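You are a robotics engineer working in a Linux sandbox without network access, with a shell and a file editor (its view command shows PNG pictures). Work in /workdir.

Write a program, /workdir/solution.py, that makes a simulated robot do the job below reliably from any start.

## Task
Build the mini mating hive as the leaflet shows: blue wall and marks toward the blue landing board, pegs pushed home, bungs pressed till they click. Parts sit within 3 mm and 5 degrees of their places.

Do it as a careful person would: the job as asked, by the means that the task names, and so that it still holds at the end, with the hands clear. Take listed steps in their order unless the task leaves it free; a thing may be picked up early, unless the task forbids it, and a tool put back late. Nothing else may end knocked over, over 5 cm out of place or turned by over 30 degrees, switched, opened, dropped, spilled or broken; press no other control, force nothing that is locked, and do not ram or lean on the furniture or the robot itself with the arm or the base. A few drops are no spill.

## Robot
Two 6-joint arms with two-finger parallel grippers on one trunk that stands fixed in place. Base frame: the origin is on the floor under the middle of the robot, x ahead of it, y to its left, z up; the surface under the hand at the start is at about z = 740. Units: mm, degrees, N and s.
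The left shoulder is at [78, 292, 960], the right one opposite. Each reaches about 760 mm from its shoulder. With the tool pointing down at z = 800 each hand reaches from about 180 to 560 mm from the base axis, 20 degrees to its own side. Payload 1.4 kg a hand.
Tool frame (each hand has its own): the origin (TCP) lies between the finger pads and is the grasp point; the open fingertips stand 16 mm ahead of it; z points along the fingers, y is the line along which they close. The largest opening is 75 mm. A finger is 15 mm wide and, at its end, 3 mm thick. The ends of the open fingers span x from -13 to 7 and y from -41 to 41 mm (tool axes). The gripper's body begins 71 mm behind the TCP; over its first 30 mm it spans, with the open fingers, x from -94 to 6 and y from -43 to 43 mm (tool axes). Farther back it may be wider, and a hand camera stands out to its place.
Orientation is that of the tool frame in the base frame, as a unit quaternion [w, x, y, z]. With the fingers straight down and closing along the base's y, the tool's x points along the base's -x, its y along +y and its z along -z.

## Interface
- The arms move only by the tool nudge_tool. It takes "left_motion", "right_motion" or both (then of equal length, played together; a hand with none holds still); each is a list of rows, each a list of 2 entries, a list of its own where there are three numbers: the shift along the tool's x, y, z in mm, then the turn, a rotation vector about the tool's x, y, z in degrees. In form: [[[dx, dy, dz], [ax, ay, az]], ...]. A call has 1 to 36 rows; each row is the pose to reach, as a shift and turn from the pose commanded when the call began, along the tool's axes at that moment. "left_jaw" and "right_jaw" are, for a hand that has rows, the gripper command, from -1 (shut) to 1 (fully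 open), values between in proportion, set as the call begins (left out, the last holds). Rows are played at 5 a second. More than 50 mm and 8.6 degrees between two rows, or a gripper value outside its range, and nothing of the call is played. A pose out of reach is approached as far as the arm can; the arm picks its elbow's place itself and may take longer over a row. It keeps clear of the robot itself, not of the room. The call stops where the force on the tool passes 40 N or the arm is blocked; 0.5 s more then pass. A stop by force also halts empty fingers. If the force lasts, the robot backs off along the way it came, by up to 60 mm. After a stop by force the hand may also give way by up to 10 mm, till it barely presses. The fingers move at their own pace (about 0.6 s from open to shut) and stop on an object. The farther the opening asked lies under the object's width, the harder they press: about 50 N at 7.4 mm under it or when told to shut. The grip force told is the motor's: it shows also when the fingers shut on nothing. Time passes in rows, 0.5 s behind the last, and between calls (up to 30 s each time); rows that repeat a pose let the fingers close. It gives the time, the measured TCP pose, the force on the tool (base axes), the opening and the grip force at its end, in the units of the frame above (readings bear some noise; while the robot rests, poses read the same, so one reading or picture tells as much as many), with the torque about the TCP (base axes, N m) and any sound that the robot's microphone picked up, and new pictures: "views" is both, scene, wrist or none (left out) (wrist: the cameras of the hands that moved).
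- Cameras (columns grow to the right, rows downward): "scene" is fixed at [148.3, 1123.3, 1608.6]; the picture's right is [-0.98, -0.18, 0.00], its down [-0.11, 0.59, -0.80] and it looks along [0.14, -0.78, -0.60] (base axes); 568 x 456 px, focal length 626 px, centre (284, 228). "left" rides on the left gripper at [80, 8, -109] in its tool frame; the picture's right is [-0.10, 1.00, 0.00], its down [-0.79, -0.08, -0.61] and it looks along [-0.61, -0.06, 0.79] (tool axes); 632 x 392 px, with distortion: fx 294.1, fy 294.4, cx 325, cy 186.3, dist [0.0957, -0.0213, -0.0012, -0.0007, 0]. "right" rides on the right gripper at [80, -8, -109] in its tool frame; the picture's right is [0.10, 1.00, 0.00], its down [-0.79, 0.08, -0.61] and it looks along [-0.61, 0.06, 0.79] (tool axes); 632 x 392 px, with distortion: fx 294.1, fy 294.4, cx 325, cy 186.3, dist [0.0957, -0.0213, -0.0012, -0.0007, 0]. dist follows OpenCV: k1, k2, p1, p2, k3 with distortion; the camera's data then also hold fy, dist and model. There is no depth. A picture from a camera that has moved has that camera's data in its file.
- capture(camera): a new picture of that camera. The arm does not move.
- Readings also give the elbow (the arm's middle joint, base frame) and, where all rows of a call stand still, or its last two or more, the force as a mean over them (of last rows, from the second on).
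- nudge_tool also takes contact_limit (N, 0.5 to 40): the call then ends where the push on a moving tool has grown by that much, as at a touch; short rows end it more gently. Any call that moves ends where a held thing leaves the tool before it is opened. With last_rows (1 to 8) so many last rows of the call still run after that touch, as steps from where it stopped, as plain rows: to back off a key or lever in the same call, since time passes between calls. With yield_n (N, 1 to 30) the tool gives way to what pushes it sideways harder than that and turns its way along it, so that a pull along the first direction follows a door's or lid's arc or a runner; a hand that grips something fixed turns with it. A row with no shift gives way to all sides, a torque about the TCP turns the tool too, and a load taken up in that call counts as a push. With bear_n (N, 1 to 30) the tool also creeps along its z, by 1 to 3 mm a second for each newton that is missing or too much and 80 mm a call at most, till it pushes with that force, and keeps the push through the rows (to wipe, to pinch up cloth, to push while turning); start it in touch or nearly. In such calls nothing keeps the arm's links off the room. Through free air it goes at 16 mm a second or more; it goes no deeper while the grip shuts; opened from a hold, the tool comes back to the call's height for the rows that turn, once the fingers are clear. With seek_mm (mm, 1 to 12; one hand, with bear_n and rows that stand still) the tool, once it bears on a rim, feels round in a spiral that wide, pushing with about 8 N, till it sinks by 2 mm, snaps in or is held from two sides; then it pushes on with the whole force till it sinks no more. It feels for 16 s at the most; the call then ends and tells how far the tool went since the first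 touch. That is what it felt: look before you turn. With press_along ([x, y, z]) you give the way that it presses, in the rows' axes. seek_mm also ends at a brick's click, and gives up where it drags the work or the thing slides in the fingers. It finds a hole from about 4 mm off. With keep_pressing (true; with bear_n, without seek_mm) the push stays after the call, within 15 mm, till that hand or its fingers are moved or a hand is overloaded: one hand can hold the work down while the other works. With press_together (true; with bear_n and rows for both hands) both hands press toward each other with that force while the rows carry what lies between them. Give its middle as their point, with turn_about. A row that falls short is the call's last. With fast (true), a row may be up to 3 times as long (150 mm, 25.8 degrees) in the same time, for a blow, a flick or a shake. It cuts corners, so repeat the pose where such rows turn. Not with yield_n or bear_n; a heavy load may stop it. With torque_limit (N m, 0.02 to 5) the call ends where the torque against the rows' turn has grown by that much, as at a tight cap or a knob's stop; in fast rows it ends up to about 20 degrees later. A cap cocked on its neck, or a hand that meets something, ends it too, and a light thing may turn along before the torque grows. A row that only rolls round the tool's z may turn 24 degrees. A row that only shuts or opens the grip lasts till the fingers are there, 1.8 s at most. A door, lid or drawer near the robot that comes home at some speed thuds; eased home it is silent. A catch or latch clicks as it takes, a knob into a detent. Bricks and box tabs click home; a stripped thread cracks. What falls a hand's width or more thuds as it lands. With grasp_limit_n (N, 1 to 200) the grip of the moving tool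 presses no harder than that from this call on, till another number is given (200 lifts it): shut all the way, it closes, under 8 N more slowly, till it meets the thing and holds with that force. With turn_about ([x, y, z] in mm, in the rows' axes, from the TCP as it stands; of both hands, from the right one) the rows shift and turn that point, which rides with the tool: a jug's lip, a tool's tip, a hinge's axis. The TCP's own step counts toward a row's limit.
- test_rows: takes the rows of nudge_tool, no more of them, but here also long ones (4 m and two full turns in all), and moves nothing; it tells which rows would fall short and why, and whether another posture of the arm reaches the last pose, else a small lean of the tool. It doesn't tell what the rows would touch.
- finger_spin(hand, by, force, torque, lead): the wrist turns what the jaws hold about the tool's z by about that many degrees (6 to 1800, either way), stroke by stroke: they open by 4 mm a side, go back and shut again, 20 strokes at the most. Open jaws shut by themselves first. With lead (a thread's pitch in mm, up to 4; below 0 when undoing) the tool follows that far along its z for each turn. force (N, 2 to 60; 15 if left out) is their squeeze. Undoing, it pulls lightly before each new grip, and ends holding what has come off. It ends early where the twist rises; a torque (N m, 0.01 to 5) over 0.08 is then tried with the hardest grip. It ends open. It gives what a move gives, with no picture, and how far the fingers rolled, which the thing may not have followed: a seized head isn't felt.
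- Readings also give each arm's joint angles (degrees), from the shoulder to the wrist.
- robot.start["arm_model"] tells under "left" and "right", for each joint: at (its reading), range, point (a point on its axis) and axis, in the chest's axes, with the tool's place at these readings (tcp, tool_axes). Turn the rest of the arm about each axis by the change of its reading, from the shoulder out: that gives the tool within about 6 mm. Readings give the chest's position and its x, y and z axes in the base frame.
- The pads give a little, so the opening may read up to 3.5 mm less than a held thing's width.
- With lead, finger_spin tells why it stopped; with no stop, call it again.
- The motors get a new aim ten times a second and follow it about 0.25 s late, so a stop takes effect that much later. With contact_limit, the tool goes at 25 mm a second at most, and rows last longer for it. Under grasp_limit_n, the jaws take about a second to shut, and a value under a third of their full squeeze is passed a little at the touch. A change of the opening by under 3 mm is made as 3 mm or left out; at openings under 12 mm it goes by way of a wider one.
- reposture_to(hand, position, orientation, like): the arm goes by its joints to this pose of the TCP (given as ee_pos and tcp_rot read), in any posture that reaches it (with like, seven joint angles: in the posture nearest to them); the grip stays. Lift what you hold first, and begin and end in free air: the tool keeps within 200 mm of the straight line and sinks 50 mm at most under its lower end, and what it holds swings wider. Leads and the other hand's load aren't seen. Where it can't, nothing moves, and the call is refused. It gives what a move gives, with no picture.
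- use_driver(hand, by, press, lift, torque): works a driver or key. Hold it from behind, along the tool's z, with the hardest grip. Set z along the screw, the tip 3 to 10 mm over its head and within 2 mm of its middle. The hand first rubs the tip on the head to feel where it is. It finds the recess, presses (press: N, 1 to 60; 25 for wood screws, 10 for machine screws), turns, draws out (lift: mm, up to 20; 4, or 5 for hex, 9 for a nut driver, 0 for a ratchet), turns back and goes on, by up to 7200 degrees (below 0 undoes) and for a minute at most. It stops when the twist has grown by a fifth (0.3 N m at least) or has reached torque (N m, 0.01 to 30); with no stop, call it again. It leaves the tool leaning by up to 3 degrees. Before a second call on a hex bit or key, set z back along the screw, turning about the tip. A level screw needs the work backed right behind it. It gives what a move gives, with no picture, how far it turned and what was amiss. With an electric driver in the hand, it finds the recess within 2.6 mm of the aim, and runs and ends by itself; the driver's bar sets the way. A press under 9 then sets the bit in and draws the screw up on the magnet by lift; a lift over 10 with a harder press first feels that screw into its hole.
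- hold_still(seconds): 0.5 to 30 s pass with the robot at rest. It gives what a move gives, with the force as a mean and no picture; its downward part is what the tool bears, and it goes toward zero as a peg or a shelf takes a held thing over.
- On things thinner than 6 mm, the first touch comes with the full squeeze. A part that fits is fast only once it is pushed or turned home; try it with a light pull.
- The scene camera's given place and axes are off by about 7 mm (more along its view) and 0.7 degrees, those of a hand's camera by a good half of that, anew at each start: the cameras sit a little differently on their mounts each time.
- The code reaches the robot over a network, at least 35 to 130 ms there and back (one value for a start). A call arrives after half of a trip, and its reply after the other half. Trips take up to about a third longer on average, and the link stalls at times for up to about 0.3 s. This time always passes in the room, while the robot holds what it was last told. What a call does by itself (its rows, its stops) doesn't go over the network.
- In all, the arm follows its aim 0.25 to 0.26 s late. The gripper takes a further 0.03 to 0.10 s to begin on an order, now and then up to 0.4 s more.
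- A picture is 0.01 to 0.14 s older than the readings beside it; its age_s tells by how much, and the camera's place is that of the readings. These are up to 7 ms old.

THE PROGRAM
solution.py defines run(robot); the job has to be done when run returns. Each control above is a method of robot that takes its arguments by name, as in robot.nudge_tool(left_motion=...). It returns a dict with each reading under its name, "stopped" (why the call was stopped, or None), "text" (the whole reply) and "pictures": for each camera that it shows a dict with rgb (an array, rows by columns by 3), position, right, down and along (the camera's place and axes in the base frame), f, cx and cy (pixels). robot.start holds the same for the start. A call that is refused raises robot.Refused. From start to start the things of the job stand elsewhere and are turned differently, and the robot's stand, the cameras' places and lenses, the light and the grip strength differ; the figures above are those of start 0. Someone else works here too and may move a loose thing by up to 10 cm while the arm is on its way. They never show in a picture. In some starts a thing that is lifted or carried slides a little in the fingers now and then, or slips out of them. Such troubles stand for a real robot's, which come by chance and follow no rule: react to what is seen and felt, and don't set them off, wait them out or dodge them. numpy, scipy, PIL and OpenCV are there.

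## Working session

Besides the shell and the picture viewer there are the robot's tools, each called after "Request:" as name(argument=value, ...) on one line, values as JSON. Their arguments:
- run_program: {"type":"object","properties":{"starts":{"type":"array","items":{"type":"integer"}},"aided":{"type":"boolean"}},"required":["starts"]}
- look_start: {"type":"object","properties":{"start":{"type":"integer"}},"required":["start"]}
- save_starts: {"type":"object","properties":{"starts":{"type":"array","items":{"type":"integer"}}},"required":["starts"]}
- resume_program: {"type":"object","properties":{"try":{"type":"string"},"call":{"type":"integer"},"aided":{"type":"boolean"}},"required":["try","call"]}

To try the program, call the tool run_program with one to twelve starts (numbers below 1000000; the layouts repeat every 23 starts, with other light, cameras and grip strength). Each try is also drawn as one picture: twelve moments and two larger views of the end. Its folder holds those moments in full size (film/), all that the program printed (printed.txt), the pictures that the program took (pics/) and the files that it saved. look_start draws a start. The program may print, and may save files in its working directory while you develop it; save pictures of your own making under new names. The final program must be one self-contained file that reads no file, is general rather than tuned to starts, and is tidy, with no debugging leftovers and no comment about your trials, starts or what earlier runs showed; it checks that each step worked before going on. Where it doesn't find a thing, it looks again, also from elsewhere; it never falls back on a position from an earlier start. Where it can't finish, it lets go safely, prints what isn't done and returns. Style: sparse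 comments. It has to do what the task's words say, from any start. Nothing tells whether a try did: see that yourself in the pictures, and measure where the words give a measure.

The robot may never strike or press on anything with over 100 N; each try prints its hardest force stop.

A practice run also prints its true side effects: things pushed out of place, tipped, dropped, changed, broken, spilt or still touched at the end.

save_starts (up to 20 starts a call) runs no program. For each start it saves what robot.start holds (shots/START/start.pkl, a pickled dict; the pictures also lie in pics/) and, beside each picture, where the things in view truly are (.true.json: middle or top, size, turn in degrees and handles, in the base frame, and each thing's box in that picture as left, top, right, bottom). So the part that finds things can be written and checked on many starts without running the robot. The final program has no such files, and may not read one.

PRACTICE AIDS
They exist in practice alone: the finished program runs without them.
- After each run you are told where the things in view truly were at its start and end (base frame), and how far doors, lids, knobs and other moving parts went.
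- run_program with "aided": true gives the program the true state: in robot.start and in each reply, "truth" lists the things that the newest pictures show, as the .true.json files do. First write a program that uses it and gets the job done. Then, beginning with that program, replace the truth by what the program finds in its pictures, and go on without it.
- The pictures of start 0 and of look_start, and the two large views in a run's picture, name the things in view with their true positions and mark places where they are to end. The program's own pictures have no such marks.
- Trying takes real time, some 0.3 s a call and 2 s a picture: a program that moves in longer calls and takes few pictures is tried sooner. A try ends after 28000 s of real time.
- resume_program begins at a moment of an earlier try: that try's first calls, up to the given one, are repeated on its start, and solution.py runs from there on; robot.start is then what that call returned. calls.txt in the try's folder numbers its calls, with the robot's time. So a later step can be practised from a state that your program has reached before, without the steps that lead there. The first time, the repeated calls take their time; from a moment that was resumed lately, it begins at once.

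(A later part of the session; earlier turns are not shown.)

```bash
cd /workdir && cat src/h_hand.py
```

```text
# ---------------------------------------------------------------- moving a hand

STANDOFF, SHOULDER = 4.5, np.eye(6)[1]


def eased(count):
    return (1 - np.cos(np.pi * np.arange(1, count + 1) / count)) / 2


class Trouble(Exception):
    """A step did not go as planned."""


class Mislaid(Trouble):
    def __init__(self, part):
        super().__init__(f"the {part.name} is not where it was thought to be")
        self.part = part


class Hand(ArmModel):
    """A joint slides when its command leads it by its friction, and rests when the command is on it. The friction is learnt on the way."""
    STIFFNESS = np.array([80, 80, 80, 10, 10, 10]) * RAD * 1000
    EXTRA_LAG = np.array([.1, 0, 0, .45, .4, .45])
    SCATTER = np.array([.8, .8, .8, .08, .08, .08])

    def __init__(self, world, name, robot):
        super().__init__(world, name)
        self.robot, self.load, self.width, self.adrift, self.dropped, self.clicked = robot, None, 0., False, False, False
        self.learnt, self.doubt = np.r_[np.ones(6), np.zeros(7)], np.diag(np.r_[[.13] * 6, [.06] * 6, 0] ** 2)
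        world.arms.append(self)
        self.read(robot.start)

    def read(self, reply):
        super().read(reply)
        self.reply, self.posture = reply, (self.q, self.play, self.opening)

    def take_in(self, reply):
        for hand in self.world.arms:
            hand.read(reply)

    def carry(self, part, width=0.):
        self.load, self.width = part, width or self.width
        self.doubt[12] = self.doubt[:, 12] = 0
        self.learnt[12] = part.shape.weight if part else 0
        self.doubt[12, 12] = (self.learnt[12] / 2) ** 2

    def boxes(self, q, opening=None):
        return arm_boxes(self, q, self.opening if opening is None else opening, self.load and (self.load.shape, self.load.local))

    def motion(self, q, points):
        """How points of the tool frame move for one degree of each joint."""
        twists, points = joint_twists(self.side, q), apply(forward(self.side, q), np.reshape(points, (-1, 3)))
        return twists[:3] + np.cross(twists[3:].T, points[:, None]).transpose(0, 2, 1) * RAD

    def give(self, q, point, force):
        """The lead of the commands that makes a point of the tool push with this force."""
        return force @ self.motion(q, point)[0] / RAD / self.STIFFNESS

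    def lead(self, q, ways):
        """The lead that slides the joints these ways, and how it depends on what is learnt."""
        lever = self.motion(q, [-44, 0, -136])[0, 2] / RAD / 1000
        friction = [.68, .14, .8, .89, .89, .84] + abs(lever) * [0, 4.28, 1.37, 2.26, 2, 0]
        weight = self.give(q, apply(self.load.local, self.load.shape.weight_centre), UP) if self.load else np.zeros(6)
        terms = np.c_[np.diag(ways * friction), np.eye(6), weight]
        return terms @ self.learnt + lever * [0, .61, .76, .45, .5, 0], terms

    def scatter(self, q):
        """Covariance of where the sliding joints end up."""
        J = np.linalg.inv(adjoint(inv(forward(self.side, q))) @ joint_twists(self.side, q)) * self.SCATTER
        return J @ J.T + .07 ** 2 * np.eye(6)

    def nudge(self, rows, opening=None, **options):
        if opening is not None:
            options[self.name + "_jaw"] = float(np.clip(opening / 37.5 - 1, -1, 1))
        options[self.name + "_motion"] = [[row[:3].tolist(), row[3:].tolist()] for row in rows]
        self.take_in(self.robot.nudge_tool(**options))
        self.clicked |= "click" in self.reply["text"]
        return self.reply["stopped"]

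    def send(self, commands, opening=None):
        commands = np.clip(commands, Q_MIN - 1.5, Q_MAX + 1.5)
        if not np.isfinite(commands).all():
            raise Trouble("a pose is out of reach")
        for first in range(0, len(commands), 36):
            part, before = commands[first:first + 36], self.command
            self.command = part[-1]
            try:
                stopped = self.nudge([untwist(inv(forward(self.side, before)) @ T) for T in forward(self.side, part)], None if first else opening, fast=True)
            except self.robot.Refused as reason:
                self.command = before
                raise Trouble(f"the {self.name} arm refused a move: {reason}")
            if stopped:
                self.dropped = "thing" in stopped
                self.lose_track()
                raise Trouble(f"the {self.name} arm stopped: {stopped}")

    def lose_track(self):
        self.command, self.adrift = self.q, True

    def regain_track(self):
        """Makes the command known again; only in free air."""
        if self.adrift:
            self.command, self.adrift, name = self.q, False, self.name
            self.take_in(self.robot.reposture_to(hand=name, position=list(self.reply[name + "_ee_pos"]),
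                                                 orientation=list(self.reply[name + "_tcp_rot"]), like=list(self.reply[name + "_joint angles"])))

    def drive(self, path, opening=None, free=False, extra=0):
        """Goes through these postures, one a row. Joints that would hardly move are left at rest."""
        path = np.vstack([self.link, path])
        if not np.isfinite(path).all():
            raise Trouble("a pose is out of reach")
        path = np.where(np.ptp(path, axis=0) > .06, path, path[0])
        steps = np.diff(np.vstack([path[0], path, path[-1]]), axis=0)
        ways = np.sign(np.where(steps[:-1] != 0, steps[:-1], steps[1:]))
        commands = path + [self.lead(q, way)[0] for q, way in zip(path, ways)] + extra
        commands[1:-1] += self.EXTRA_LAG * (steps[1:-2] + steps[2:-1]) / 2
        self.send(np.vstack([commands, commands[-1]]), opening)
        slid = (ways[-1] != 0) & (ways[-1] * (path[-1] - path[max(len(path) - 4, 0)]) > .15)
        if free and slid.any():
            H, miss = self.lead(path[-1], ways[-1])[1][slid], (path[-1] - self.link)[slid]
            self.doubt += np.diag(np.r_[[.015] * 12, 0] ** 2)
            precision = np.linalg.inv(H @ self.doubt @ H.T + self.scatter(path[-1])[np.ix_(slid, slid)])
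            gain = self.doubt @ H.T @ precision / max(1, miss @ precision @ miss / 10)
            self.learnt, self.doubt = self.learnt + gain @ miss, self.doubt - gain @ H @ self.doubt

    def follow(self, path, opening=None):
        rows = []
        for a, b in zip(path, path[1:]):
            shift, turn = gap(forward(self.side, a), forward(self.side, b))
            rows += [a + (b - a) * share for share in eased(int(max(shift / 40, turn / 9, abs(b - a).max() / 8)) + 3)]
        self.drive(rows, opening)

    def line(self, start, T):
        """Postures that take the tool straight from a posture to a pose."""
        begin = self.tool_at(start)
        shift, turn = gap(begin, T)
        shares = eased(int(np.sqrt(max(shift, 3 * turn))) + 1)
        path = self.angles_for(np.array([blend(begin, T, share) for share in shares]))
        return path + np.outer(1 - shares, start - self.angles_for(begin))

    def glide(self, T, opening=None, free=True):
        self.drive(self.line(self.link, T), opening, free)

    def aim(self, points, goals, axes, slack, usual, beyond):
        """Trims the arm until the shoulder alone would lower points of the tool to their goals. Gives its step to there and beyond."""
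        for tries in range(9):
            A, b = axes @ self.motion(self.link, points), (goals - apply(self.T, points)) @ axes.T
            rate, height = A[:, 2].mean(0), -b[:, 2].mean()
            rise = SHOULDER / rate[1]
            A, b = (A - (A @ rise)[..., None] * rate) / slack[:, None], (b + height * A @ rise) / slack
            say("      aim", abs(b).max(0).round(1), round(height, 1), (usual - self.link + height * rise).round(1))  #dev
            if abs(b).max() < 1 + max(tries - 4, 0) / 4 or tries == 8:
                return -(height + beyond) * rise
            change = self.best_trim(A.reshape(-1, 6) / np.sqrt(len(b)), b.ravel() / np.sqrt(len(b)), usual - self.link)
            if not STANDOFF - 1.5 < height + rate @ change < STANDOFF + 2.5:
                change += rise * (STANDOFF - height - rate @ change)
            self.drive([self.link + .7 * change, self.link + change], free=True)

    def best_trim(self, A, b, stray):
        """The change of a few joints that best solves A @ change = b, as each joint that moves adds its scatter."""
        options, scatter = [], self.scatter(self.link)
        for chosen in map(np.array, itertools.product((False, True), repeat=6)):
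            if chosen.any() and not chosen[1]:
                B = A * chosen
                change = np.linalg.solve(B.T @ B + np.eye(6) / 2, B.T @ b + stray * chosen / 2)
                cost = norm(b - B @ change) ** 2 + (np.trace(B @ scatter @ B.T) + norm(stray - change) ** 2) / 2
                options.append((cost + 9 * (abs(change[chosen]).min() < .07), change))
        return min(options, key=lambda option: option[0])[1]

    def swing(self, point, shift):
        """The turn of shoulder and wrist that shifts a point of the tool."""
        return np.linalg.solve(self.motion(self.link, point)[0][:, [1, 3, 4]], shift) @ np.eye(6)[[1, 3, 4]]

    def rises(self, point, way):
        """1 if swinging the wrist along this way lifts a point of the tool, -1 if it lowers it."""
        return 1 if self.swing(point, way)[1] > 0 else -1

    def bear(self, point, force, shift=np.zeros(3)):
        """Pushes with a point of the tool while shoulder and wrist shift it a little."""
        q, step = self.link, self.swing(point, shift)
        ways = np.sign(step + SHOULDER * .03)
        command = q + step + self.lead(q, ways)[0] + self.give(q, point, force)
        self.send(self.command + np.outer([.25, .45, .6, .75, .9, 1, 1], command - self.command))

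    def set_jaw(self, opening, **options):
        self.nudge([np.zeros(6)], opening, **options)

    def relax(self):
        self.send([self.link + self.lead(self.link, np.zeros(6))[0]])
```

```bash
cd /workdir && cat src/i_site.py src/j_route.py
```

```text
# ---------------------------------------------------------------- the table: moving over it and looking at it

def facing(yaw=0, pitch=0, roll=0):
    """A tool orientation: straight down, then raised by pitch toward the heading yaw and rolled about its own axis."""
    return rz(yaw) @ ry(-pitch) @ DOWN @ rz(roll)


# x, y, heading and pitch of the left hand; the right hand takes the mirror images
OVERVIEW = [(380, 120, 0, 0), (460, 120, 90, 0), (260, -60, 30, 0), (370, -30, -25, 18), (260, 240, 30, 0), (260, 360, -30, 0),
            (420, 480, -60, 0), (460, 480, -90, 0), (460, 360, -60, 0), (500, 240, -120, 0)]
LOOKOUTS = np.array([pose(R=facing(yaw, pitch, roll)) @ backed(distance) for yaw in range(-150, 151, 25) for distance in (85, 130, 185, 250)
                     for pitch, roll in [(0, 0), *itertools.product((25, 50, 70), (-45, 0, 45))]])
SURE, LIKELY = .62, .45


class Site:
    def __init__(self, robot):
        self.robot, self.world = robot, World()
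        self.hands = [Hand(self.world, name, robot) for name in ("left", "right")]
        self.room, self.leaflet, self.floor, self.wall_rack, self.frame_rack, self.small_rack = (Body(self.world, *entry, loose=False) for entry in (
            ("room", room_shape(rect(-800, 2400, -2400, 2400))), ("leaflet", leaflet_shape()), ("floor", floor_shape()),
            ("wall rack", rack_shape(85, 12.5, 33.2, 5, (38, 52, 4, 10, 43))), ("frame rack", rack_shape(60, 19, 38, 4, (40, 52, 9, 15, 34))),
            ("small rack", small_rack_shape())))
        self.parts = [Body(self.world, name, shape) for name, shape, count in (
            ("blue wall", end_wall_shape(BLUE), 1), ("green wall", end_wall_shape(GREEN), 1), ("partition", partition_shape(), 1),
            ("long wall", long_wall_shape(), 2), ("frame", frame_shape(), 4), ("lid", lid_shape(), 1), ("cover", cover_shape(), 1),
            ("cup", cup_shape(), 1), ("ladder", ladder_shape(), 1), ("screen", screen_shape(), 1), ("yellow slide", slide_shape(YELLOW), 1),
            ("white slide", slide_shape(WHITE), 1), ("bung", bung_shape(), 2), ("peg", peg_shape(), 2)) for _ in range(count)]
        self.fitted, self.certainty, self.outline, self.samples = self.world.bodies[2:], {}, None, {}
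        self.room.reset(np.eye(4), np.zeros(6))

    def named(self, name):
        return [part for part in self.parts if part.name == name]

    def other(self, hand):
        return self.hands[hand is self.hands[0]]

    def obstacles(self, *without):
        return joined([placed(b.T, b.shape.blocks) for b in self.world.bodies if b.known and b not in without and b.parent not in self.hands])

    def travel(self, hand, T, opening=None, corridor=()):
        """Takes a hand to a pose. An empty other hand makes way if it blocks the path, or the corridor to be used next."""
        hand.regain_track()
        other, goal = self.other(hand), hand.angles_for(T)
        if not np.isfinite(goal).all():
            raise Trouble("a pose is out of reach")
        widest = max(hand.opening, opening or 0)
        crowded = clearance(hand.boxes(np.array([goal, *corridor]), widest), other.boxes(other.q)).min() < 20
        for make_way in (crowded, True):
            if make_way and not other.load:
                self.park(other)
            obstacles = joined([self.obstacles(), other.boxes(other.q)])
            path = find_path(hand.side, hand.q, goal, lambda q: clearance(hand.boxes(q, widest), obstacles))
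            if path is not None:
                return hand.follow(path, opening)
        raise Trouble(f"no free way for the {hand.name} arm")

    def park(self, hand):
        hand.regain_track()
        other = self.other(hand)
        obstacles = joined([self.obstacles(), other.boxes(other.q)])
        path = find_path(hand.side, hand.q, hand.angles_for(pose([230, 560 * hand.side, 1010], facing(55 * hand.side))), lambda q: clearance(hand.boxes(q), obstacles))
        if path is None:
            raise Trouble(f"the {hand.name} arm cannot make way")
        hand.follow(path)

    def photograph(self, *hands):
        reply = self.robot.nudge_tool(views="wrist", **{hand.name + "_motion": [[[0, 0, 0], [0, 0, 0]]] for hand in hands})
        hands[0].take_in(reply)
        return [View(reply["pictures"][hand.name], hand, [h.posture for h in self.hands]) for hand in hands]

    def study(self, views):
        """Refines all that is known. Gives for each body the share of its edges that was found, None if it did not show."""
        found, shown = collections.Counter(), collections.Counter()
        for view in views:
            self.world.recall(view)
            for body, (share, count) in self.world.observe(view.arm, view, self.fitted).items():
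                found[body] += share * count
                shown[body] += count
        self.world.recall()
        say("   see", "".join(v.arm.name[0] for v in views), " ".join(f"{short(b)}:{found[b] / shown[b] * 100:.0f}/{shown[b]}" for b in shown if shown[b] >= 8))  #dev
        return {body: found[body] / shown[body] if shown[body] >= 12 else None for body in self.fitted}

    def look(self, *hands):
        return self.study(self.photograph(*hands))

    def lookout(self, hands, scenery, seen_from, avoid=()):
        """The hand and its pose that show most of the first of these (shape, pose) from a new side, keeping off some boxes."""
        centre, best = apply(scenery[0][1], scenery[0][0].centre), (0, None, None)
        obstacles, Ts = joined([self.obstacles(), *avoid]), pose(centre) @ LOOKOUTS
        for hand in hands:
            q, eyes, view = hand.angles_for(Ts), Ts @ hand.mount(), self.samples[hand]
            toward = eyes[:, :3, 3] - centre
            distance = norm(toward, axis=1)
            novelty = cdist(toward / distance[:, None], [unit(point - centre) for point in seen_from] + [-UP]).min(1).clip(0, 1)
            merit = np.nan_to_num(novelty / (2 + strain(q)) / (900 + norm((q - hand.q) * MM_PER_DEGREE, axis=1)))
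            usable = np.flatnonzero(merit)
            usable = usable[clearance(hand.boxes(q[usable]), obstacles) > 25]
            for k in usable[np.argsort(-(merit / distance * rng.uniform(.6, 1, len(merit)))[usable])[:12]]:
                eye = inv(eyes[k])
                items = [(shape, eye @ T) for shape, T in scenery + [(hand.shape, Ts[k])] if shape is scenery[0][0] or view.may_show(shape, eye @ T)]
                best = max(best, (merit[k] * len(view.edges(items, [0], eye[:3, 2], 6.)[0]), hand, Ts[k]), key=lambda entry: entry[0])
        return best[1:]

    def scenery(self, *without):
        return [(b.shape, b.T) for b in self.world.bodies if b.known and b not in without]

    def look_round(self, part, count):
        """Pictures from several sides of where a part was last known to be."""
        views, places = [], []
        for _ in range(count):
            holders = [hand for hand in self.hands if hand.load]
            hand, T = self.lookout([h for h in self.hands if not h.load], [(part.shape, part.T)] + self.scenery(part) + [(h.shape, h.T) for h in holders],
                                   places + [h.camera()[:3, 3] for h in holders], [h.boxes(h.q) for h in holders])
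            if hand:
                self.travel(hand, T)
                views += self.photograph(hand)
                places.append(hand.camera()[:3, 3])
        return views

    def look_over(self):
        """Pictures of the whole table."""
        views = []
        for hand in [h for h in self.hands if not h.load]:
            self.park(self.other(hand))
            for x, y, yaw, pitch in OVERVIEW:
                T = pose([x, y * hand.side, 965], facing(yaw * hand.side, pitch))
                q = hand.angles_for(T[None])
                if np.isfinite(q).all() and clearance(hand.boxes(q), self.obstacles())[0] > 15:
                    self.travel(hand, T)
                    views += self.photograph(hand)
        return views

    def calibrate(self, view):
        """Ties a hand's camera to the floor of the hive, if the view shows it."""
        world, floor, before = self.world, self.floor, self.world.snapshot()
        found = Finder(world, [view], [floor]).search([(floor.shape, np.eye(4))], np.array([150, -300, 755.]), (800, 500, 755),
                                                      ON_TABLE @ pose(R=rz(-90)), 8., turn=60)
        for _, T in distinct(found, floor.shape, 3):
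            if not floor.known:
                floor.reset(T, LYING * [99, 99, 0, 0, 0, 30])
            world.constrain(adjoint(inv(floor.T)) @ (floor.jacobian() - view.arm.jacobian(True)), untwist(inv(floor.T) @ T), [7, 7, 40, 9, 9, 3])
            if world.observe(view.arm, view, [floor]).get(floor, [0])[0] > .7:
                return True
            world.restore(before)
        return False

    def search(self, body, views, around=None, usual=None, **hints):
        """Looks for a body in these views, all over the table or around a point."""
        low = np.r_[np.maximum(self.outline.min(0) - 30, (100, -650)), TABLE_Z + 1]
        high = np.r_[np.minimum(self.outline.max(0), (860, 720)), TABLE_Z + (105 if body.shape.radius < 70 and not self.floor_built() else 175)]
        if around is not None:
            low[:2], high[:2] = around[:2] - 115 - body.shape.radius, around[:2] + 115 + body.shape.radius
        self.certainty[body] = locate(self.world, body, views, low, high, usual, **hints)
        self.world.recall()
        say("  search", body.name, round(self.certainty[body], 2), around is not None, body.T[:3, 3].round(), rotvec(body.T[:3, :3]).round())  #dev
        return self.certainty[body] > LIKELY

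    def floor_built(self):
        return any(part.parent is self.floor for part in self.parts)

    def survey(self):
        for hand in self.hands:
            self.samples[hand] = View(self.robot.start["pictures"][hand.name])
            self.world.find_fingers(hand, self.samples[hand])
        self.take_stock(self.look_over())

    def take_stock(self, views):
        world = self.world
        for hand in self.hands:
            middle = self.floor.T[:3, 3] if self.floor.known else [440, 80, TABLE_Z]
            if not any(self.calibrate(view) for view in best_views(world, middle, views) if view.arm is hand):
                raise Trouble("the floor of the hive was not found")
        self.study(best_views(world, self.floor.T[:3, 3], views)[:8])
        self.outline = Finder(world, views).table_outline()
        self.room.shape = room_shape(self.outline)
        self.search(self.wall_rack, views, None, ON_TABLE, contents=[(wall, pose([0, 33.2 * k, 10])) for k, wall in enumerate(self.parts[:5])])
        self.search(self.frame_rack, views, None, ON_TABLE, contents=[(frame, pose([0, 38 * k, 10])) for k, frame in enumerate(self.named("frame"))])
        for part in self.named("lid") + self.named("cover"):
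            self.search(part, views, None, ON_TABLE)
        self.study(views)
        found = Finder(world, views).search([(self.leaflet.shape, np.eye(4))], np.array([self.floor.T[0, 3] + 60, -650, 725]), np.array([1000, 720, 830]),
                                            ON_TABLE @ pose(R=rz(-90) @ rx(-33)), 8., turn=25)
        world.restore(max(trials(world, [(self.leaflet, np.eye(4))], distinct(found, self.leaflet.shape, 4), views, LYING * 3), key=lambda result: result[0])[2])
        for body in self.parts[11:14] + [self.small_rack]:
            self.search(body, views, None, ON_TABLE)
        for slide, y in zip(self.parts[14:16], (-20, 26)):
            self.search(slide, views, likely=[self.small_rack.T @ pose([0, y, 10], rz(a)) for a in HALF_TURN])
        for part in self.parts[16:]:
            self.search(part, views)
        for part in self.parts[9:]:
            if self.certainty[part] < .55:
                self.search(part, views, None, None if part.shape.radius < 55 else ON_TABLE, likely=[part.T])
        self.study(views)

    def find(self, part):
        """Looks for a part again: close to where it was, then all over the table."""
        say(" find", part.name)  #dev
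        last = part.T
        part.reset(last, LOOSE * 3)
        usual = pose([0, 0, last[2, 3]], last[:3, :3])
        views = self.look_round(part, 4)
        part.known = False
        self.study(views)
        if self.search(part, views, apply(last, part.shape.centre), usual, likely=[last]):
            return
        part.known = False
        more = self.look_over()
        self.study(more)
        if not self.search(part, views + more, None, usual):
            part.known = False
            raise Trouble(f"the {part.name} was not found")

# ---------------------------------------------------------------- choosing how a part gets to its seat

# pose: in the floor's frame; gates: distances from it at which the part can catch; slack: how far it may be off there, along and across the hive;
# hosts: the parts it fits into; shy, dip: how short and how tilted a snug part lands; way: the way out; drops: heights from which it slides home
Seat = collections.namedtuple("Seat", "name pose gates slack hosts shy dip way drops clicks", defaults=((), (1.5, 1.5), (), (0, 0), (0, 0), UP, (0,), False))
SIDES, ENDS = ("long wall",), ("blue wall", "green wall")
SEATS = [Seat("screen", pose([-24, 0, 10]), [5], (1, 1), shy=(2.5, 2.5), dip=(2.5, 3.5)),
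         *[Seat("long wall", pose([0, y, 1]), [14], (1.5, .5), shy=(0, 1.5), dip=(0, 4)) for y in (60, -60)],
         Seat("blue wall", pose([-102.5, 0, 15], rz(-90)), [100, 50], (1.6, 1.3), SIDES),
         Seat("green wall", pose([102.5, 0, 15], rz(90)), [100, 50], (1.6, 1.3), SIDES),
         Seat("partition", pose([54.5, 0, 15], rz(90)), [100, 50], (1.6, 1.3), SIDES),
         Seat("cup", pose([78.5, 0, 10], rz(90)), [128, 105, 5], (1.2, 1.1)),
         Seat("ladder", pose([78.5, 0, 12], rz(90)), [126, 95], (.9, 1.2), ("cup",)),
         *[Seat("frame", pose([x, 0, 37.5], rz(90)), [78, 13], (1.3, 1), SIDES) for x in NOTCHES],
         Seat("yellow slide", pose([-107.5, 0, 15], rz(-90)), [50], (.6, 2), ENDS[:1], drops=(0, 14, 28)),
         Seat("white slide", pose([107.5, 0, 15], rz(90)), [50], (.6, 2), ENDS[1:], drops=(0, 14, 28)),
         Seat("cover", pose([0, 0, 115]), [23], (1, 1.5), ENDS, (1.8, 0), (-.6, 0)),
         Seat("lid", pose([0, 0, 118]), [20], (1, 1), ENDS, (1.8, 0), (-.6, 0)),
         *[Seat("peg", pose([105 * s, 0, 123], rz(90 + 90 * s)), [23.5], (1, 1.2), (end,), way=np.array([s, 0, 0])) for s, end in zip((-1, 1), ENDS)],
         *[Seat("bung", pose([x, y, 138]), [12], (1.1, 1.1), ("cover",), clicks=True) for x, y in COLLARS]]
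Grasp = collections.namedtuple("Grasp", "pose width lean", defaults=(0,))
Move = collections.namedtuple("Move", "cost grasp kind details", defaults=(np.inf, None, None, None))
DETOUR = 6.


def cheapest(moves):
    return min([Move(), *moves], key=lambda move: move.cost)


def leaning(angle):
    """A far part is pinched with the hand leaning out; it swings square in the fingers once it is free."""
    return pose([0, 0, 10], rx(angle)) @ pose([0, 0, -10])


def draw(costs, count, replace=False):
    """Indices of cheap entries, with some dearer ones among them."""
    if replace:
        chance = np.exp(costs.min() - costs)
        return rng.choice(len(costs), count, p=chance / chance.sum())
    return np.argsort(costs + rng.uniform(0, 2, len(costs)))[:min(count, np.isfinite(costs).sum())]


def way_out(shape, T, way, obstacles):
    """The shift that takes a part at this pose clear of its surroundings."""
    shifts = np.arange(20, 160, 5.)[:, None] * way + 15 * UP * (1 - way[2])
    return shifts[np.argmax(clearance(placed(np.array([pose(shift) @ T for shift in shifts]), shape.blocks), obstacles, 12) > 11)]


@functools.lru_cache(None)
def meeting_poses(hand):
    Ts = np.tile(np.eye(4), (6000, 1, 1))
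    Ts[:, :3, 3] = rng.uniform([270, -200, 880], [460, 200, 1010], (len(Ts), 3))
    Ts[:, :3, :3] = Rotation.from_euler("ZYZ", rng.uniform([-130, 80, -180], [130, 180, 180], (len(Ts), 3)), degrees=True).as_matrix()
    return Ts[strain(hand.angles_for(Ts)) < 1.5]


class Planner:
    """Weighs three moves for a held part: to its seat, to the other hand, or down on the table for a new grasp."""

    def __init__(self, site, part, seat, unfilled):
        self.site, self.part, self.shape, floor = site, part, part.shape, site.floor.T
        self.poses, self.widths, self.costs = grasps_of(part.shape)
        planned = [placed(floor @ s.pose, site.named(s.name)[0].shape.blocks) for s in unfilled]
        self.obstacles = site.obstacles(part)
        self.at_seat = joined([self.obstacles] + planned[:[s is seat for s in unfilled].index(True)])
        self.at_end = joined([self.obstacles] + planned)
        self.endings = list(itertools.product(seat.drops, part.shape.turns))
        self.goals = np.array([floor @ pose(seat.way * drop) @ seat.pose @ turn for drop, turn in self.endings])
        self.out = way_out(part.shape, floor @ seat.pose, floor[:3, :3] @ seat.way, self.at_seat)
        self.seating = {hand: self.costs + self.seat_costs(hand, self.poses, self.widths)[0] for hand in site.hands}

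    def seat_costs(self, hand, poses, widths):
        drops = np.array([drop for drop, _ in self.endings])
        return hold_costs(hand, self.goals, poses, widths, self.out - drops.max() * UP, self.at_seat, drops / 14)

    def pick_costs(self, hand, T, obstacles, lean=0, chosen=slice(None)):
        return hold_costs(hand, T @ self.shape.turns, self.poses[chosen] @ leaning(lean), self.widths[chosen] + abs(lean) / 4,
                          way_out(self.shape, T, UP, obstacles), obstacles)

    def first_move(self, aside=False):
        """The hand and the move that begins with the best grasp on the lying part."""
        best = Move()
        for lean in (0, 8, -8, 14, -14, 20, -20, 26, -26, 32, -32):
            extra = abs(lean) / 5 + 2 * bool(lean)
            if best.cost < extra + 3:
                break
            options = []
            for hand in self.site.hands:
                costs, turns = self.pick_costs(hand, self.part.T, self.obstacles, lean)
                options.append((hand, costs + extra, turns))
            for detours in (False, True)[aside:]:
                for hand, costs, turns in options:
                    if detours and best.cost > (costs + self.costs).min() + DETOUR + 2:
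                        move = self.detour(hand, self.poses, self.widths, costs + self.costs, aside)
                    else:
                        total = costs + self.seating[hand] + (np.inf if aside else 0)
                        move = Move(total.min(), total.argmin(), "seat")
                    if move.cost < best.cost:
                        k = move.grasp
                        best = move._replace(grasp=Grasp(self.shape.turns[turns[k]] @ self.poses[k], self.widths[k], lean), details=hand)
        return best

    def next_move(self, hand, aside=False):
        """What a hand does best with the part as it now holds it."""
        poses, widths = inv(self.part.local)[None], np.array([hand.width])
        (cost,), (ending,) = self.seat_costs(hand, poses, widths)
        direct = Move(np.inf if aside else cost, 0, "seat", self.endings[ending])
        return direct if direct.cost < DETOUR + 2 else cheapest([direct, self.detour(hand, poses, widths, np.zeros(1), aside)])

    def detour(self, hand, poses, widths, spent, aside):
        return cheapest([self.laying(hand, poses, widths, spent), Move() if aside else self.passing(hand, poses, widths, spent)])

    def passing(self, giver, poses, widths, spent):
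        taker = self.site.other(giver)
        if not np.isfinite(spent.min() + self.seating[taker].min()):
            return Move()
        i, j, k = np.unique([draw(spent / 2, 2500, True), draw(self.seating[taker] / 2, 2500, True), rng.integers(len(self.shape.turns), size=2500)], axis=1)
        between, room = inv(poses[i]) @ self.shape.turns[k] @ self.poses[j], np.full(len(i), 8.)
        room[between[:, 2, 2] > .95 - .5 * (norm(between[:, :3, 3], axis=1) < 70)] = 0
        for width in np.unique(widths[i]):
            for giver_back, taker_back in ((0, 0), (0, 20), (20, 0), (0, HOVER), (HOVER, 0)):
                alive = np.flatnonzero((room > 2.5) & (widths[i] == width))
                room[alive] = np.minimum(room[alive], clearance(hand_boxes(between[alive] @ backed(taker_back), self.widths[j[alive]] + FINGER_PLAY),
                                                                hand_boxes(backed(giver_back), width + FINGER_PLAY), 20) - 5 * (giver_back + taker_back > 20))
        pair_costs = np.where(room > 2.5, spent[i] + self.seating[taker][j] + 8 / np.maximum(room, 1) - 1, np.inf)
        pairs, Ts = draw(pair_costs, 50), meeting_poses(giver)
        over_hive = np.maximum(1.5 - norm(Ts[:, :2, 3] - self.site.floor.T[:2, 3], axis=1) / 150, 0)
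        costs = strain(giver.angles_for(Ts)) + strain(giver.angles_for(Ts @ backed(HOVER))) / 3 + (Ts[:, 2, 3] - 880) / 150 + over_hive
        costs = costs + pair_costs[pairs, None] + reach_costs(taker, (Ts[:, None] @ between[pairs]), self.widths[j[pairs]], 0 * UP).T
        for n, m in zip(*np.unravel_index(draw(costs.ravel() * 4, 60), costs.shape)):
            p, T = pairs[n], Ts[m]
            giving = arm_boxes(giver, giver.angles_for(np.array([T, T @ backed(HOVER)])), widths[i[p]] + FINGER_PLAY)
            taking = arm_boxes(taker, taker.angles_for(np.array([T @ between[p] @ backed(d) for d in (0, HOVER)])), self.widths[j[p]] + FINGER_PLAY)
            load = placed((T @ inv(poses[i[p]]))[None], self.shape.blocks)
            links_only = [(boxes[0][0, -3:], boxes[1][0, -3:]) for boxes in (giving, taking)]
            if min(clearance(boxes, self.obstacles).min() for boxes in (giving, taking, load)) > 22 and min(
                    clearance(taking, links_only[0]).min(), clearance(giving, links_only[1]).min(), clearance(load, joined(links_only))[0]) > 12:
                return Move(costs[n, m] + DETOUR - 1, i[p], "pass", (T, Grasp(self.shape.turns[k[p]] @ self.poses[j[p]], self.widths[j[p]])))
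        return Move()

    def layings(self):
        """Poses on free parts of the table, and an estimate of the cost of going on from each."""
        shape, outline = self.shape, self.site.outline.astype(np.float32)
        spots = np.array([pose([x, y, 0]) for x in range(240, 541, 20) for y in range(-500, 501, 20)
                          if cv2.pointPolygonTest(outline, (x, y), True) > shape.radius + 15])
        free = clearance(placed(spots, extent(0, 0, 0, 0, 880, TABLE_Z + 2)[None]), [part[part_top(self.at_end) > TABLE_Z + 1] for part in self.at_end], 150)
        merit, chosen = np.minimum(free - shape.radius, 75) - norm(abs(spots[:, :2, 3]) - [330, 150], axis=1) / 8, []
        for k in np.argsort(-merit):
            if free[k] > min(shape.radius, 50) + 12 and len(chosen) < 6 and all(norm(spots[k] - spots[c]) > 90 for c in chosen):
                chosen.append(k)
        entries = [(spots[c] @ pose(R=rz(yaw)) @ rest, 15 / tip + (merit.max() - merit[c]) / 60)
                   for c in chosen for rest, tip in shape.rests if tip > 13 for yaw in np.arange(0, 360, 30) + rng.uniform(0, 30)]
        Ts, costs = np.reshape([T for T, _ in entries], (-1, 4, 4)), np.array([cost for _, cost in entries])
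        roomy = clearance(placed(pose(10 * UP) @ Ts, shape.blocks), self.at_end) > 8
        Ts, costs, onward = Ts[roomy], costs[roomy], np.full(roomy.sum(), 3 * DETOUR)
        for hand, turn in itertools.product(self.site.hands, shape.turns[::max(len(shape.turns) // 2, 1)]):
            k = draw(self.seating[hand], 70)
            onward = np.minimum(onward, (reach_costs(hand, (Ts @ turn)[:, None] @ self.poses[k], self.widths[k], 25 * UP) + self.seating[hand][k]).min(1, initial=np.inf))
        return Ts, costs, onward

    def laying(self, hand, poses, widths, spent):
        (Ts, costs, onward), chosen, moves = self.layings, draw(spent, 50), []
        if not len(chosen) or not len(Ts):
            return Move()
        table = reach_costs(hand, Ts[:, None] @ poses[chosen], widths[chosen], 25 * UP) + spent[chosen] + costs[:, None]
        n, k = np.unravel_index(draw(3 * (table + onward[:, None]).ravel(), 400), table.shape)
        here = table[n, k]
        k = chosen[k]
        here += crowding(hand, Ts[n] @ poses[k], widths[k], 25 * UP, self.obstacles)
        order = draw(3 * (here + onward[n]), 400)
        for m in order[np.sort(np.unique(n[order], return_index=True)[1])][:10]:
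            if here[m] + onward[n[m]] + DETOUR + .5 < cheapest(moves).cost:
                later = 3 * DETOUR
                for next_hand in self.site.hands:
                    some = draw(self.seating[next_hand], 150)
                    later = min(later, (self.pick_costs(next_hand, Ts[n[m]], self.at_end, 0, some)[0] + self.seating[next_hand][some]).min(initial=np.inf))
                moves.append(Move(here[m] + later + DETOUR, k[m], "lay", Ts[n[m]]))
        return cheapest(moves)


def part_top(boxes):
    return boxes[0][:, 2, 3] + (abs(boxes[0][:, 2, :3]) * boxes[1]).sum(1)
```

```bash
cd /workdir && cat src/k_fit.py src/l_job.py
```

```text
# ---------------------------------------------------------------- fitting a held part

PRELOAD = 2.2


class Fitting:
    """Leads a held part to a seat on a base. A place is an offset from the seat in the base's axes; a dip lowers the +x and +y sides."""

    def __init__(self, site, hand, base, seat):
        self.site, self.hand, self.part, self.base, self.seat, self.eyes = site, hand, hand.load, base, seat, [hand]
        corners = self.part.shape.vertices
        heights = apply(seat.pose, corners)[:, 2]
        self.foot = corners[heights < heights.min() + 4.5]
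        self.middle = (self.foot.min(0) + self.foot.max(0)) / 2

    def goal(self, place=np.zeros(3), dip=(0, 0)):
        pivot = pose(apply(self.seat.pose, self.middle))
        return self.base.T @ pose(place + self.site.host_offset(self.seat)) @ pivot @ pose(R=rot([-dip[1], dip[0], 0])) @ inv(pivot) @ self.seat.pose

    def tool(self, *where):
        return self.goal(*where) @ inv(self.part.local)

    def places(self, points, T=None):
        return (apply(self.part.T if T is None else T, points) - apply(self.goal(), points)) @ self.base.T[:3, :3]

    def level(self):
        return self.places(self.foot)[:, 2].max()

    def contact(self):
        """The lowest point of the foot, in the tool's frame."""
        return apply(self.part.local, np.average(self.foot, 0, np.exp(-self.foot @ self.part.T[2, :3])))

    def report(self, word):  #dev
        say("   " + word, round(self.level(), 1), self.places(self.middle).round(1), rotvec(self.base.T[:3, :3].T @ self.part.T[:3, :3] @ self.seat.pose[:3, :3].T).round(1), "F", self.hand.reply[self.hand.name + "_wrist_force"], "floor", self.site.floor.T[:2, 3].round(1))  #dev

    def come_down(self, place, dip, points, beyond):
        """Lines the part up just above a place. Gives the postures in which the shoulder alone takes it there and beyond."""
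        hand = self.hand
        place = place - self.places(self.foot, self.goal(dip=dip))[:, 2].min() * UP
        hand.glide(self.tool(place + STANDOFF * UP, dip), free=self.level() > max(self.seat.gates, default=0) + 9 and place[2] >= max(self.seat.gates, default=0))
        for _ in range(3):
            self.site.check_load(hand, *self.eyes)
            self.report("line")  #dev
            before = hand.link
            step = hand.aim(apply(self.part.local, points), apply(self.goal(place, dip), points), self.base.T[:3, :3].T,
                            np.r_[self.seat.slack, 1.5], hand.angles_for(self.tool(place, dip)), beyond)
            if abs(hand.link - before).max() < .15:
                break
        return hand.link + np.outer([.3, .65, 1, 1], step)

    def land(self, place, dip, points):
        self.hand.drive(self.come_down(place, dip, points, 5))
        for _ in range(3):
            self.report("land")  #dev
            if self.places(self.foot)[:, 2].min() < place[2] + .6:
                break
            self.hand.bear(self.contact(), -PRELOAD * UP)

    def sweep(self, way, end, caught=-np.inf):
        """Slides the landed part along a way until it is at the end, is held up or has dropped in."""
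        pull, direction = .6, self.base.T[:3, :3] @ way
        for _ in range(8):
            before = self.places(self.middle) @ way
            if before > end or self.level() < caught or pull > 2.2:
                break
            self.hand.bear(self.contact(), pull * direction - PRELOAD * UP, 3 * direction)
            self.report(f"sweep {way[:2]} {pull:.1f}")  #dev
            pull += .5 * (self.places(self.middle) @ way < before + 1.2)

    def enter(self, gate):
        """Passes a gate: straight, or by landing short of the opening and sliding across it."""
        hand, seat = self.hand, self.seat
        points = self.foot if gate == seat.gates[0] else self.part.shape.vertices
        for attempt in range(6):
            shy = np.array(seat.shy) if any(seat.shy) else 2.5 * (np.argsort(np.argsort(seat.slack)) == attempt % 3 - 1)
            signs = np.array([hand.rises(self.contact(), way) for way in self.base.T[:3, :2].T]) * (-1) ** (attempt // 3)
            if shy.any():
                self.land(np.r_[-signs * shy, gate], signs * seat.dip, points)
                for axis in np.flatnonzero(shy):
                    self.sweep(signs[axis] * np.eye(3)[axis], 2, gate - 3)
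                hand.glide(self.tool(np.r_[1.5 * signs * (shy > 0), max(gate - 7, -2)]), free=False)
            else:
                arc = self.come_down(gate * UP, (0, 0), points, 1.5)
                hand.drive(np.vstack([arc, hand.line(arc[-1], self.tool(max(gate - 7, -2) * UP))]))
            self.report(f"ENTER {self.part.name} {gate} try {attempt} {'ok' if self.level() < gate - 2.5 else 'no'}")  #dev
            if self.level() < gate - 2.5:
                return
            hand.glide(pose(3 * UP) @ hand.T, free=False)
        raise Trouble(f"the {self.part.name} does not go in")

    def lower(self, stop):
        hand, seat = self.hand, self.seat
        for depth in (1.5, 5):
            if self.level() > stop + 1:
                hand.glide(self.tool((stop - depth) * UP), free=False)
                self.report("lowered")  #dev
        hand.clicked = False
        for force in range(4, 33 if seat.clicks else 9, 4):
            if hand.clicked or self.level() < stop + 1.5 and not seat.clicks:
                break
            hand.bear(apply(self.part.local, self.middle), -force * UP)
            self.report(f"pressed {force}")  #dev
        if self.level() > stop + 2.5:
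            raise Trouble(f"the {self.part.name} is stuck")

    def slide_in(self):
        """Lands a peg's tip just before its hole and slides it in as far as it goes easily."""
        inward, (gate,) = -self.seat.way, self.seat.gates
        for _ in range(4):
            self.land(-(gate + 2) * inward, 2 * inward, self.foot)
            self.sweep(inward, 4 - gate)
            for short in (11, 4):
                if self.places(self.middle) @ inward > 2 - gate:
                    self.hand.glide(self.tool(-short * inward - UP), free=False)
                    self.report("slid")  #dev
            if self.places(self.middle) @ inward > 9 - gate:
                return
            self.hand.glide(self.tool(-(gate + 3) * inward + .5 * UP), free=False)
        raise Trouble("the peg does not go in")

    def run(self, stop=0.):
        site, hand, part, base, seat = self.site, self.hand, self.part, self.base, self.seat
        hover = pose(way_out(part.shape, self.goal(), base.T[:3, :3] @ seat.way, site.obstacles(part))) @ self.goal()
        site.travel(hand, hover @ inv(part.local))
        say("   q", hand.name, hand.link.round())  #dev
        part.loosen(SLIP * 2, hand.T)
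        if seat.gates:
            base.loosen(LYING * 2)
            first, halfway, last = (self.goal(height * seat.way) for height in (seat.gates[0] + 3, seat.gates[0] / 2, stop))
            self.eyes = site.post_watcher(hand, part, np.array([first, hover, halfway, last]))
        site.check_load(hand, *self.eyes)
        if seat.way[2]:
            for gate in seat.gates:
                self.enter(gate)
            self.lower(stop)
        else:
            self.slide_in()
        left_at = self.goal() if seat.way[2] else part.T
        hand.relax()
        hand.set_jaw(hand.width + FINGER_PLAY)
        hand.carry(None)
        part.reset(left_at, [1.2, 1.2, 1 + stop / 4, 1, 1, 1.5], base)
        hand.glide(hand.T @ backed(HOVER))
        base.loosen(LYING * bool(seat.gates))
        site.confirm(part, *self.eyes)

# ---------------------------------------------------------------- the job

SLIP = np.array([1, .05, 1, .1, 1.5, .1])


class Builder(Site):
    def __init__(self, robot):
        super().__init__(robot)
        self.unfilled, self.seated = list(SEATS), {}

    def holder(self, part):
        return next((hand for hand in self.hands if hand.load is part), None)

    def confirm(self, part, *eyes):
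        share = self.look(*eyes)[part]
        if share is not None and share < LIKELY:
            raise Mislaid(part)

    def reach(self, hand, aim, opening, part, eyes):
        """Brings the open fingers round a part; aim gives the tool's pose as the part is now thought to lie."""
        giver = self.holder(part)
        self.travel(hand, aim() @ backed(HOVER), opening, hand.angles_for(np.array([aim(), pose(60 * UP) @ aim()])))
        part.loosen(SLIP, giver.T) if giver else (self.floor if part.parent is self.floor else part).loosen(LOOSE * .5)
        self.confirm(part, *eyes)
        for _ in range(3):
            hand.glide(aim() @ backed(28))
            self.confirm(part, *eyes)
            for _ in range(3):
                hand.glide(aim())
                miss = untwist(inv(aim()) @ hand.T)
                say("   at grasp", miss.round(1))  #dev
                if norm(miss[:3]) < 1.7 and norm(miss[3:]) < 1.5 or miss[2] < -5:
                    break
            if norm(miss[:3]) < 3.5:
                return
        hand.glide(aim() @ backed(HOVER), free=False)
        raise Mislaid(part)

    def grasp(self, hand, part, grasp):
        """Closes a hand on a part that lies somewhere or is held by the other hand."""
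        def aim():
            return part.T @ grasp.pose @ leaning(grasp.lean)

        giver = self.holder(part)
        self.reach(hand, aim, grasp.width + abs(grasp.lean) / 4 + FINGER_PLAY, part, [hand, giver] if giver else [hand])
        hand.set_jaw(0, grasp_limit_n=7 if grasp.lean else 200)
        say("   width", hand.opening, grasp.width, hand.reply[hand.name + "_gripper_force"])  #dev
        if not -4.5 < hand.opening - grasp.width < 3.5 + abs(grasp.lean) / 3:
            self.release(hand, grasp.width)
            raise Mislaid(part)
        if giver:
            giver.carry(None)
        hand.carry(part, grasp.width)
        in_tool = untwist(inv(aim()) @ hand.T) * [1, 0, 1, 0, 1, 0]
        part.reset(hand.T @ inv(grasp.pose @ twist(in_tool)), [.8, .3, .8, .8, 1.2, .6], hand, hand.T)
        if giver:
            self.release(giver, giver.width)

    def release(self, hand, width):
        hand.relax()
        hand.set_jaw(width + FINGER_PLAY, grasp_limit_n=200)
        hand.glide(hand.T @ backed(HOVER))

    def pick(self, hand, part, grasp):
        out, rack = way_out(part.shape, part.T, UP, self.obstacles(part)), part.parent
        self.grasp(hand, part, grasp)
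        hand.glide(pose(out) @ hand.T, free=False)
        if grasp.lean:
            hand.set_jaw(0, grasp_limit_n=200)
            say("   width", hand.opening)  #dev
        if rack:
            rack.loosen(LYING * 1.5)
        part.loosen(SLIP * 2 + [0, 0, 0, abs(grasp.lean) / 8, 0, 0], hand.T)
        self.check_load(hand, hand)

    def check_load(self, hand, *eyes):
        """Looks how the part sits in the fingers, and from the side if it has shifted."""
        part = hand.load
        part.loosen(SLIP / 2, hand.T)
        views = self.photograph(*eyes)
        share = self.study(views)[part]
        say("   in hand", untwist(part.local).round(1))  #dev
        if share is not None and share < LIKELY:
            slips = [hand.T @ pose([0, 0, z], ry(a)) @ part.local for a in range(-24, 25, 8) for z in (0, 7)]
            views += self.look_round(part, 2)
            found = self.search(part, views, apply(part.T, part.shape.centre), likely=slips)
            if not found or clearance(placed(part.T[None], part.shape.blocks), hand_boxes(hand.T, hand.opening))[0] > 3:
                hand.carry(None)
                hand.set_jaw(hand.width + FINGER_PLAY)
                raise Mislaid(part)
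            part.attach(hand)

    def post_watcher(self, hand, part, poses):
        """Takes the other hand to where it sees the part at the first of these poses and is clear of all of them."""
        other, tools = self.other(hand), poses @ inv(part.local)
        q = hand.angles_for(np.concatenate([tools, tools @ backed(HOVER)]))
        boxes = hand.boxes(np.vstack([q[np.isfinite(q).all(1)], hand.q]))
        scenery = [(part.shape, poses[0]), (hand.shape, tools[0])] + self.scenery(part)
        _, T = self.lookout([other], scenery, [(tools[0] @ hand.mount())[:3, 3]], [(boxes[0].reshape(-1, 4, 4), boxes[1].reshape(-1, 3))])
        if T is None:
            self.park(other)
            return [hand]
        self.travel(other, T)
        return [other, hand]

    def pinch_home(self, peg, seat):
        """Squeezes a peg's head against the tongue that it goes through."""
        def tongue():
            return self.floor.T @ pose(self.host_offset(seat)) @ seat.pose

        width = 5 - apply(inv(tongue()) @ peg.T, [-15.5, 0, 0])[0]
        poses = np.array([pose([5 - width / 2, 0, 7.3 + 6 * abs(np.sin(tilt * RAD))], rz(turn) @ ry(tilt) @ DOWN) @ backed(16)
                          for turn in (90, -90) for tilt in range(-45, 46, 15)])
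        costs = np.array([hold_costs(hand, tongue()[None], poses, np.full(len(poses), width), 0 * UP, self.obstacles(peg))[0] + 3 + 3 * poses[:, 2, 2]
                          for hand in self.hands])
        if not np.isfinite(costs.min()):
            raise Trouble("the peg cannot be pinched")
        hand, chosen = self.hands[costs.min(1).argmin()], poses[costs.min(0).argmin()]
        self.reach(hand, lambda: tongue() @ chosen, width + FINGER_PLAY, peg, [hand])
        hand.set_jaw(0, grasp_limit_n=200)
        hand.set_jaw(0)
        span = hand.opening
        say("   pinched", round(width, 1), span)  #dev
        peg.reset(tongue() @ pose([min(20 - span, 0), 0, 0]), [1, 1, 1, 1, 1, 1.5], self.floor)
        self.release(hand, span)
        self.confirm(peg, hand)

    def host_offset(self, seat):
        """How far the parts that a seat fits into stand off their own places, at its mouth."""
        mouth = seat.pose[:3, 3] + max(seat.gates, default=0) * seat.way
        shifts = [apply(part.local @ inv(home), mouth) - mouth for part, home in self.seated.items() if part.name in seat.hosts]
        return np.mean(shifts, 0) * [1, 1, 0] if shifts else np.zeros(3)

    def nearest_home(self, part, seat):
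        homes = seat.pose @ part.shape.turns
        return homes[np.trace(inv(self.floor.T @ homes) @ part.T, axis1=1, axis2=2).argmax()]

    def deviation(self, part, seat):
        """How far a part is from a seat: the shift of its middle, and its turn."""
        T = inv(self.floor.T @ self.nearest_home(part, seat)) @ part.T
        turn = rotvec(T[:3, :3])
        return norm(apply(T, part.shape.centre) - part.shape.centre), norm(turn[:2] if len(part.shape.turns) > 2 else turn)

    def advance(self, part, seat, aside=False):
        """Takes a part one stage toward its seat, or out of the way. Tells whether it is there."""
        planner, hand = Planner(self, part, seat, self.unfilled), self.holder(part)
        if not hand:
            move = planner.first_move(aside)
            if not move.kind:
                raise Trouble(f"the {part.name} cannot be grasped")
            hand = move.details
            say(" pick", part.name, hand.name, move.kind, round(move.cost, 1), "lean", move.grasp.lean, "w", move.grasp.width, untwist(move.grasp.pose).round())  #dev
            self.pick(hand, part, move.grasp)
        move = planner.next_move(hand, aside)
        say(" move", part.name, hand.name, move.kind, round(move.cost, 1))  #dev
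        if move.kind == "seat":
            drop, turn = move.details
            Fitting(self, hand, self.floor, seat._replace(pose=seat.pose @ turn)).run(drop)
            if part.name == "peg":
                self.pinch_home(part, seat)
        elif move.kind == "lay":
            Fitting(self, hand, self.room, Seat(part.name, move.details)).run()
        elif move.kind == "pass":
            self.travel(hand, move.details[0])
            self.grasp(self.other(hand), part, move.details[1])
        else:
            raise Trouble(f"there is no place for the {part.name}")
        return move.kind == ("lay" if aside else "seat")

    def recover(self, trouble):
        say(" TROUBLE", repr(trouble))  #dev
        for hand in self.hands:
            part = hand.load
            if part and (hand.opening < hand.width - 4.5 or hand.dropped):
                hand.carry(None)
                part.attach(None)
                hand.set_jaw(hand.width + FINGER_PLAY)
                trouble = Mislaid(part)
            elif part:
                hand.glide(pose(way_out(part.shape, part.T, UP, self.obstacles(part))) @ hand.T, free=False)
        if isinstance(trouble, Mislaid):
            self.find(trouble.part)

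    def choose(self, seat):
        """Of like parts, the one in a hand, or the one that is easiest to seat."""
        parts = [part for part in self.named(seat.name) if part not in self.seated]
        if len(parts) == 1 or any(map(self.holder, parts)):
            return max(parts, key=lambda part: bool(self.holder(part)))
        return min(parts, key=lambda part: norm(part.T[:2, 3]))

    def bring(self, part, seat, aside=False):
        trouble = None
        for _ in range(8):
            try:
                if trouble:
                    self.recover(trouble)
                trouble = None
                if self.certainty.get(part, 1) < .7 and not self.holder(part):
                    self.find(part)
                    self.certainty[part] = 1
                if self.advance(part, seat, aside):
                    say(" deviation", np.round(self.deviation(part, seat), 1), untwist(inv(self.floor.T @ seat.pose) @ part.T).round(1))  #dev
                    if aside or np.less(self.deviation(part, seat), (2.2, 3.5)).all():
                        return
            except Trouble as new:
                trouble = new
        raise Trouble(f"the {part.name} could not be fitted ({trouble})")

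    def in_the_way(self, part, seat):
        """Whether a small part lies on the hive's floor or on another part, or would be out of reach beside the walls."""
        planner = Planner(self, part, seat, self.unfilled)
        boxes = placed(part.T[None], part.shape.blocks)
        others = [b for b in self.parts + [self.floor] if b is not part and b.known]
        if clearance(boxes, joined([placed(b.T, b.shape.blocks) for b in others]))[0] < 4:
            return True
        now, later = (min(planner.pick_costs(hand, part.T, obstacles)[0].min() for hand in self.hands) for obstacles in (planner.obstacles, planner.at_seat))
        return later > now + 3

    def clear_site(self):
        for part in self.parts[:13:-1]:
            seat = next(s for s in SEATS if s.name == part.name)
            if self.in_the_way(part, seat):
                say("aside", part.name)  #dev
                self.bring(part, seat, True)

    def fill(self, seat):
        part = self.choose(seat)
        self.bring(part, seat)
        self.seated[part] = self.nearest_home(part, self.unfilled.pop(0))
```

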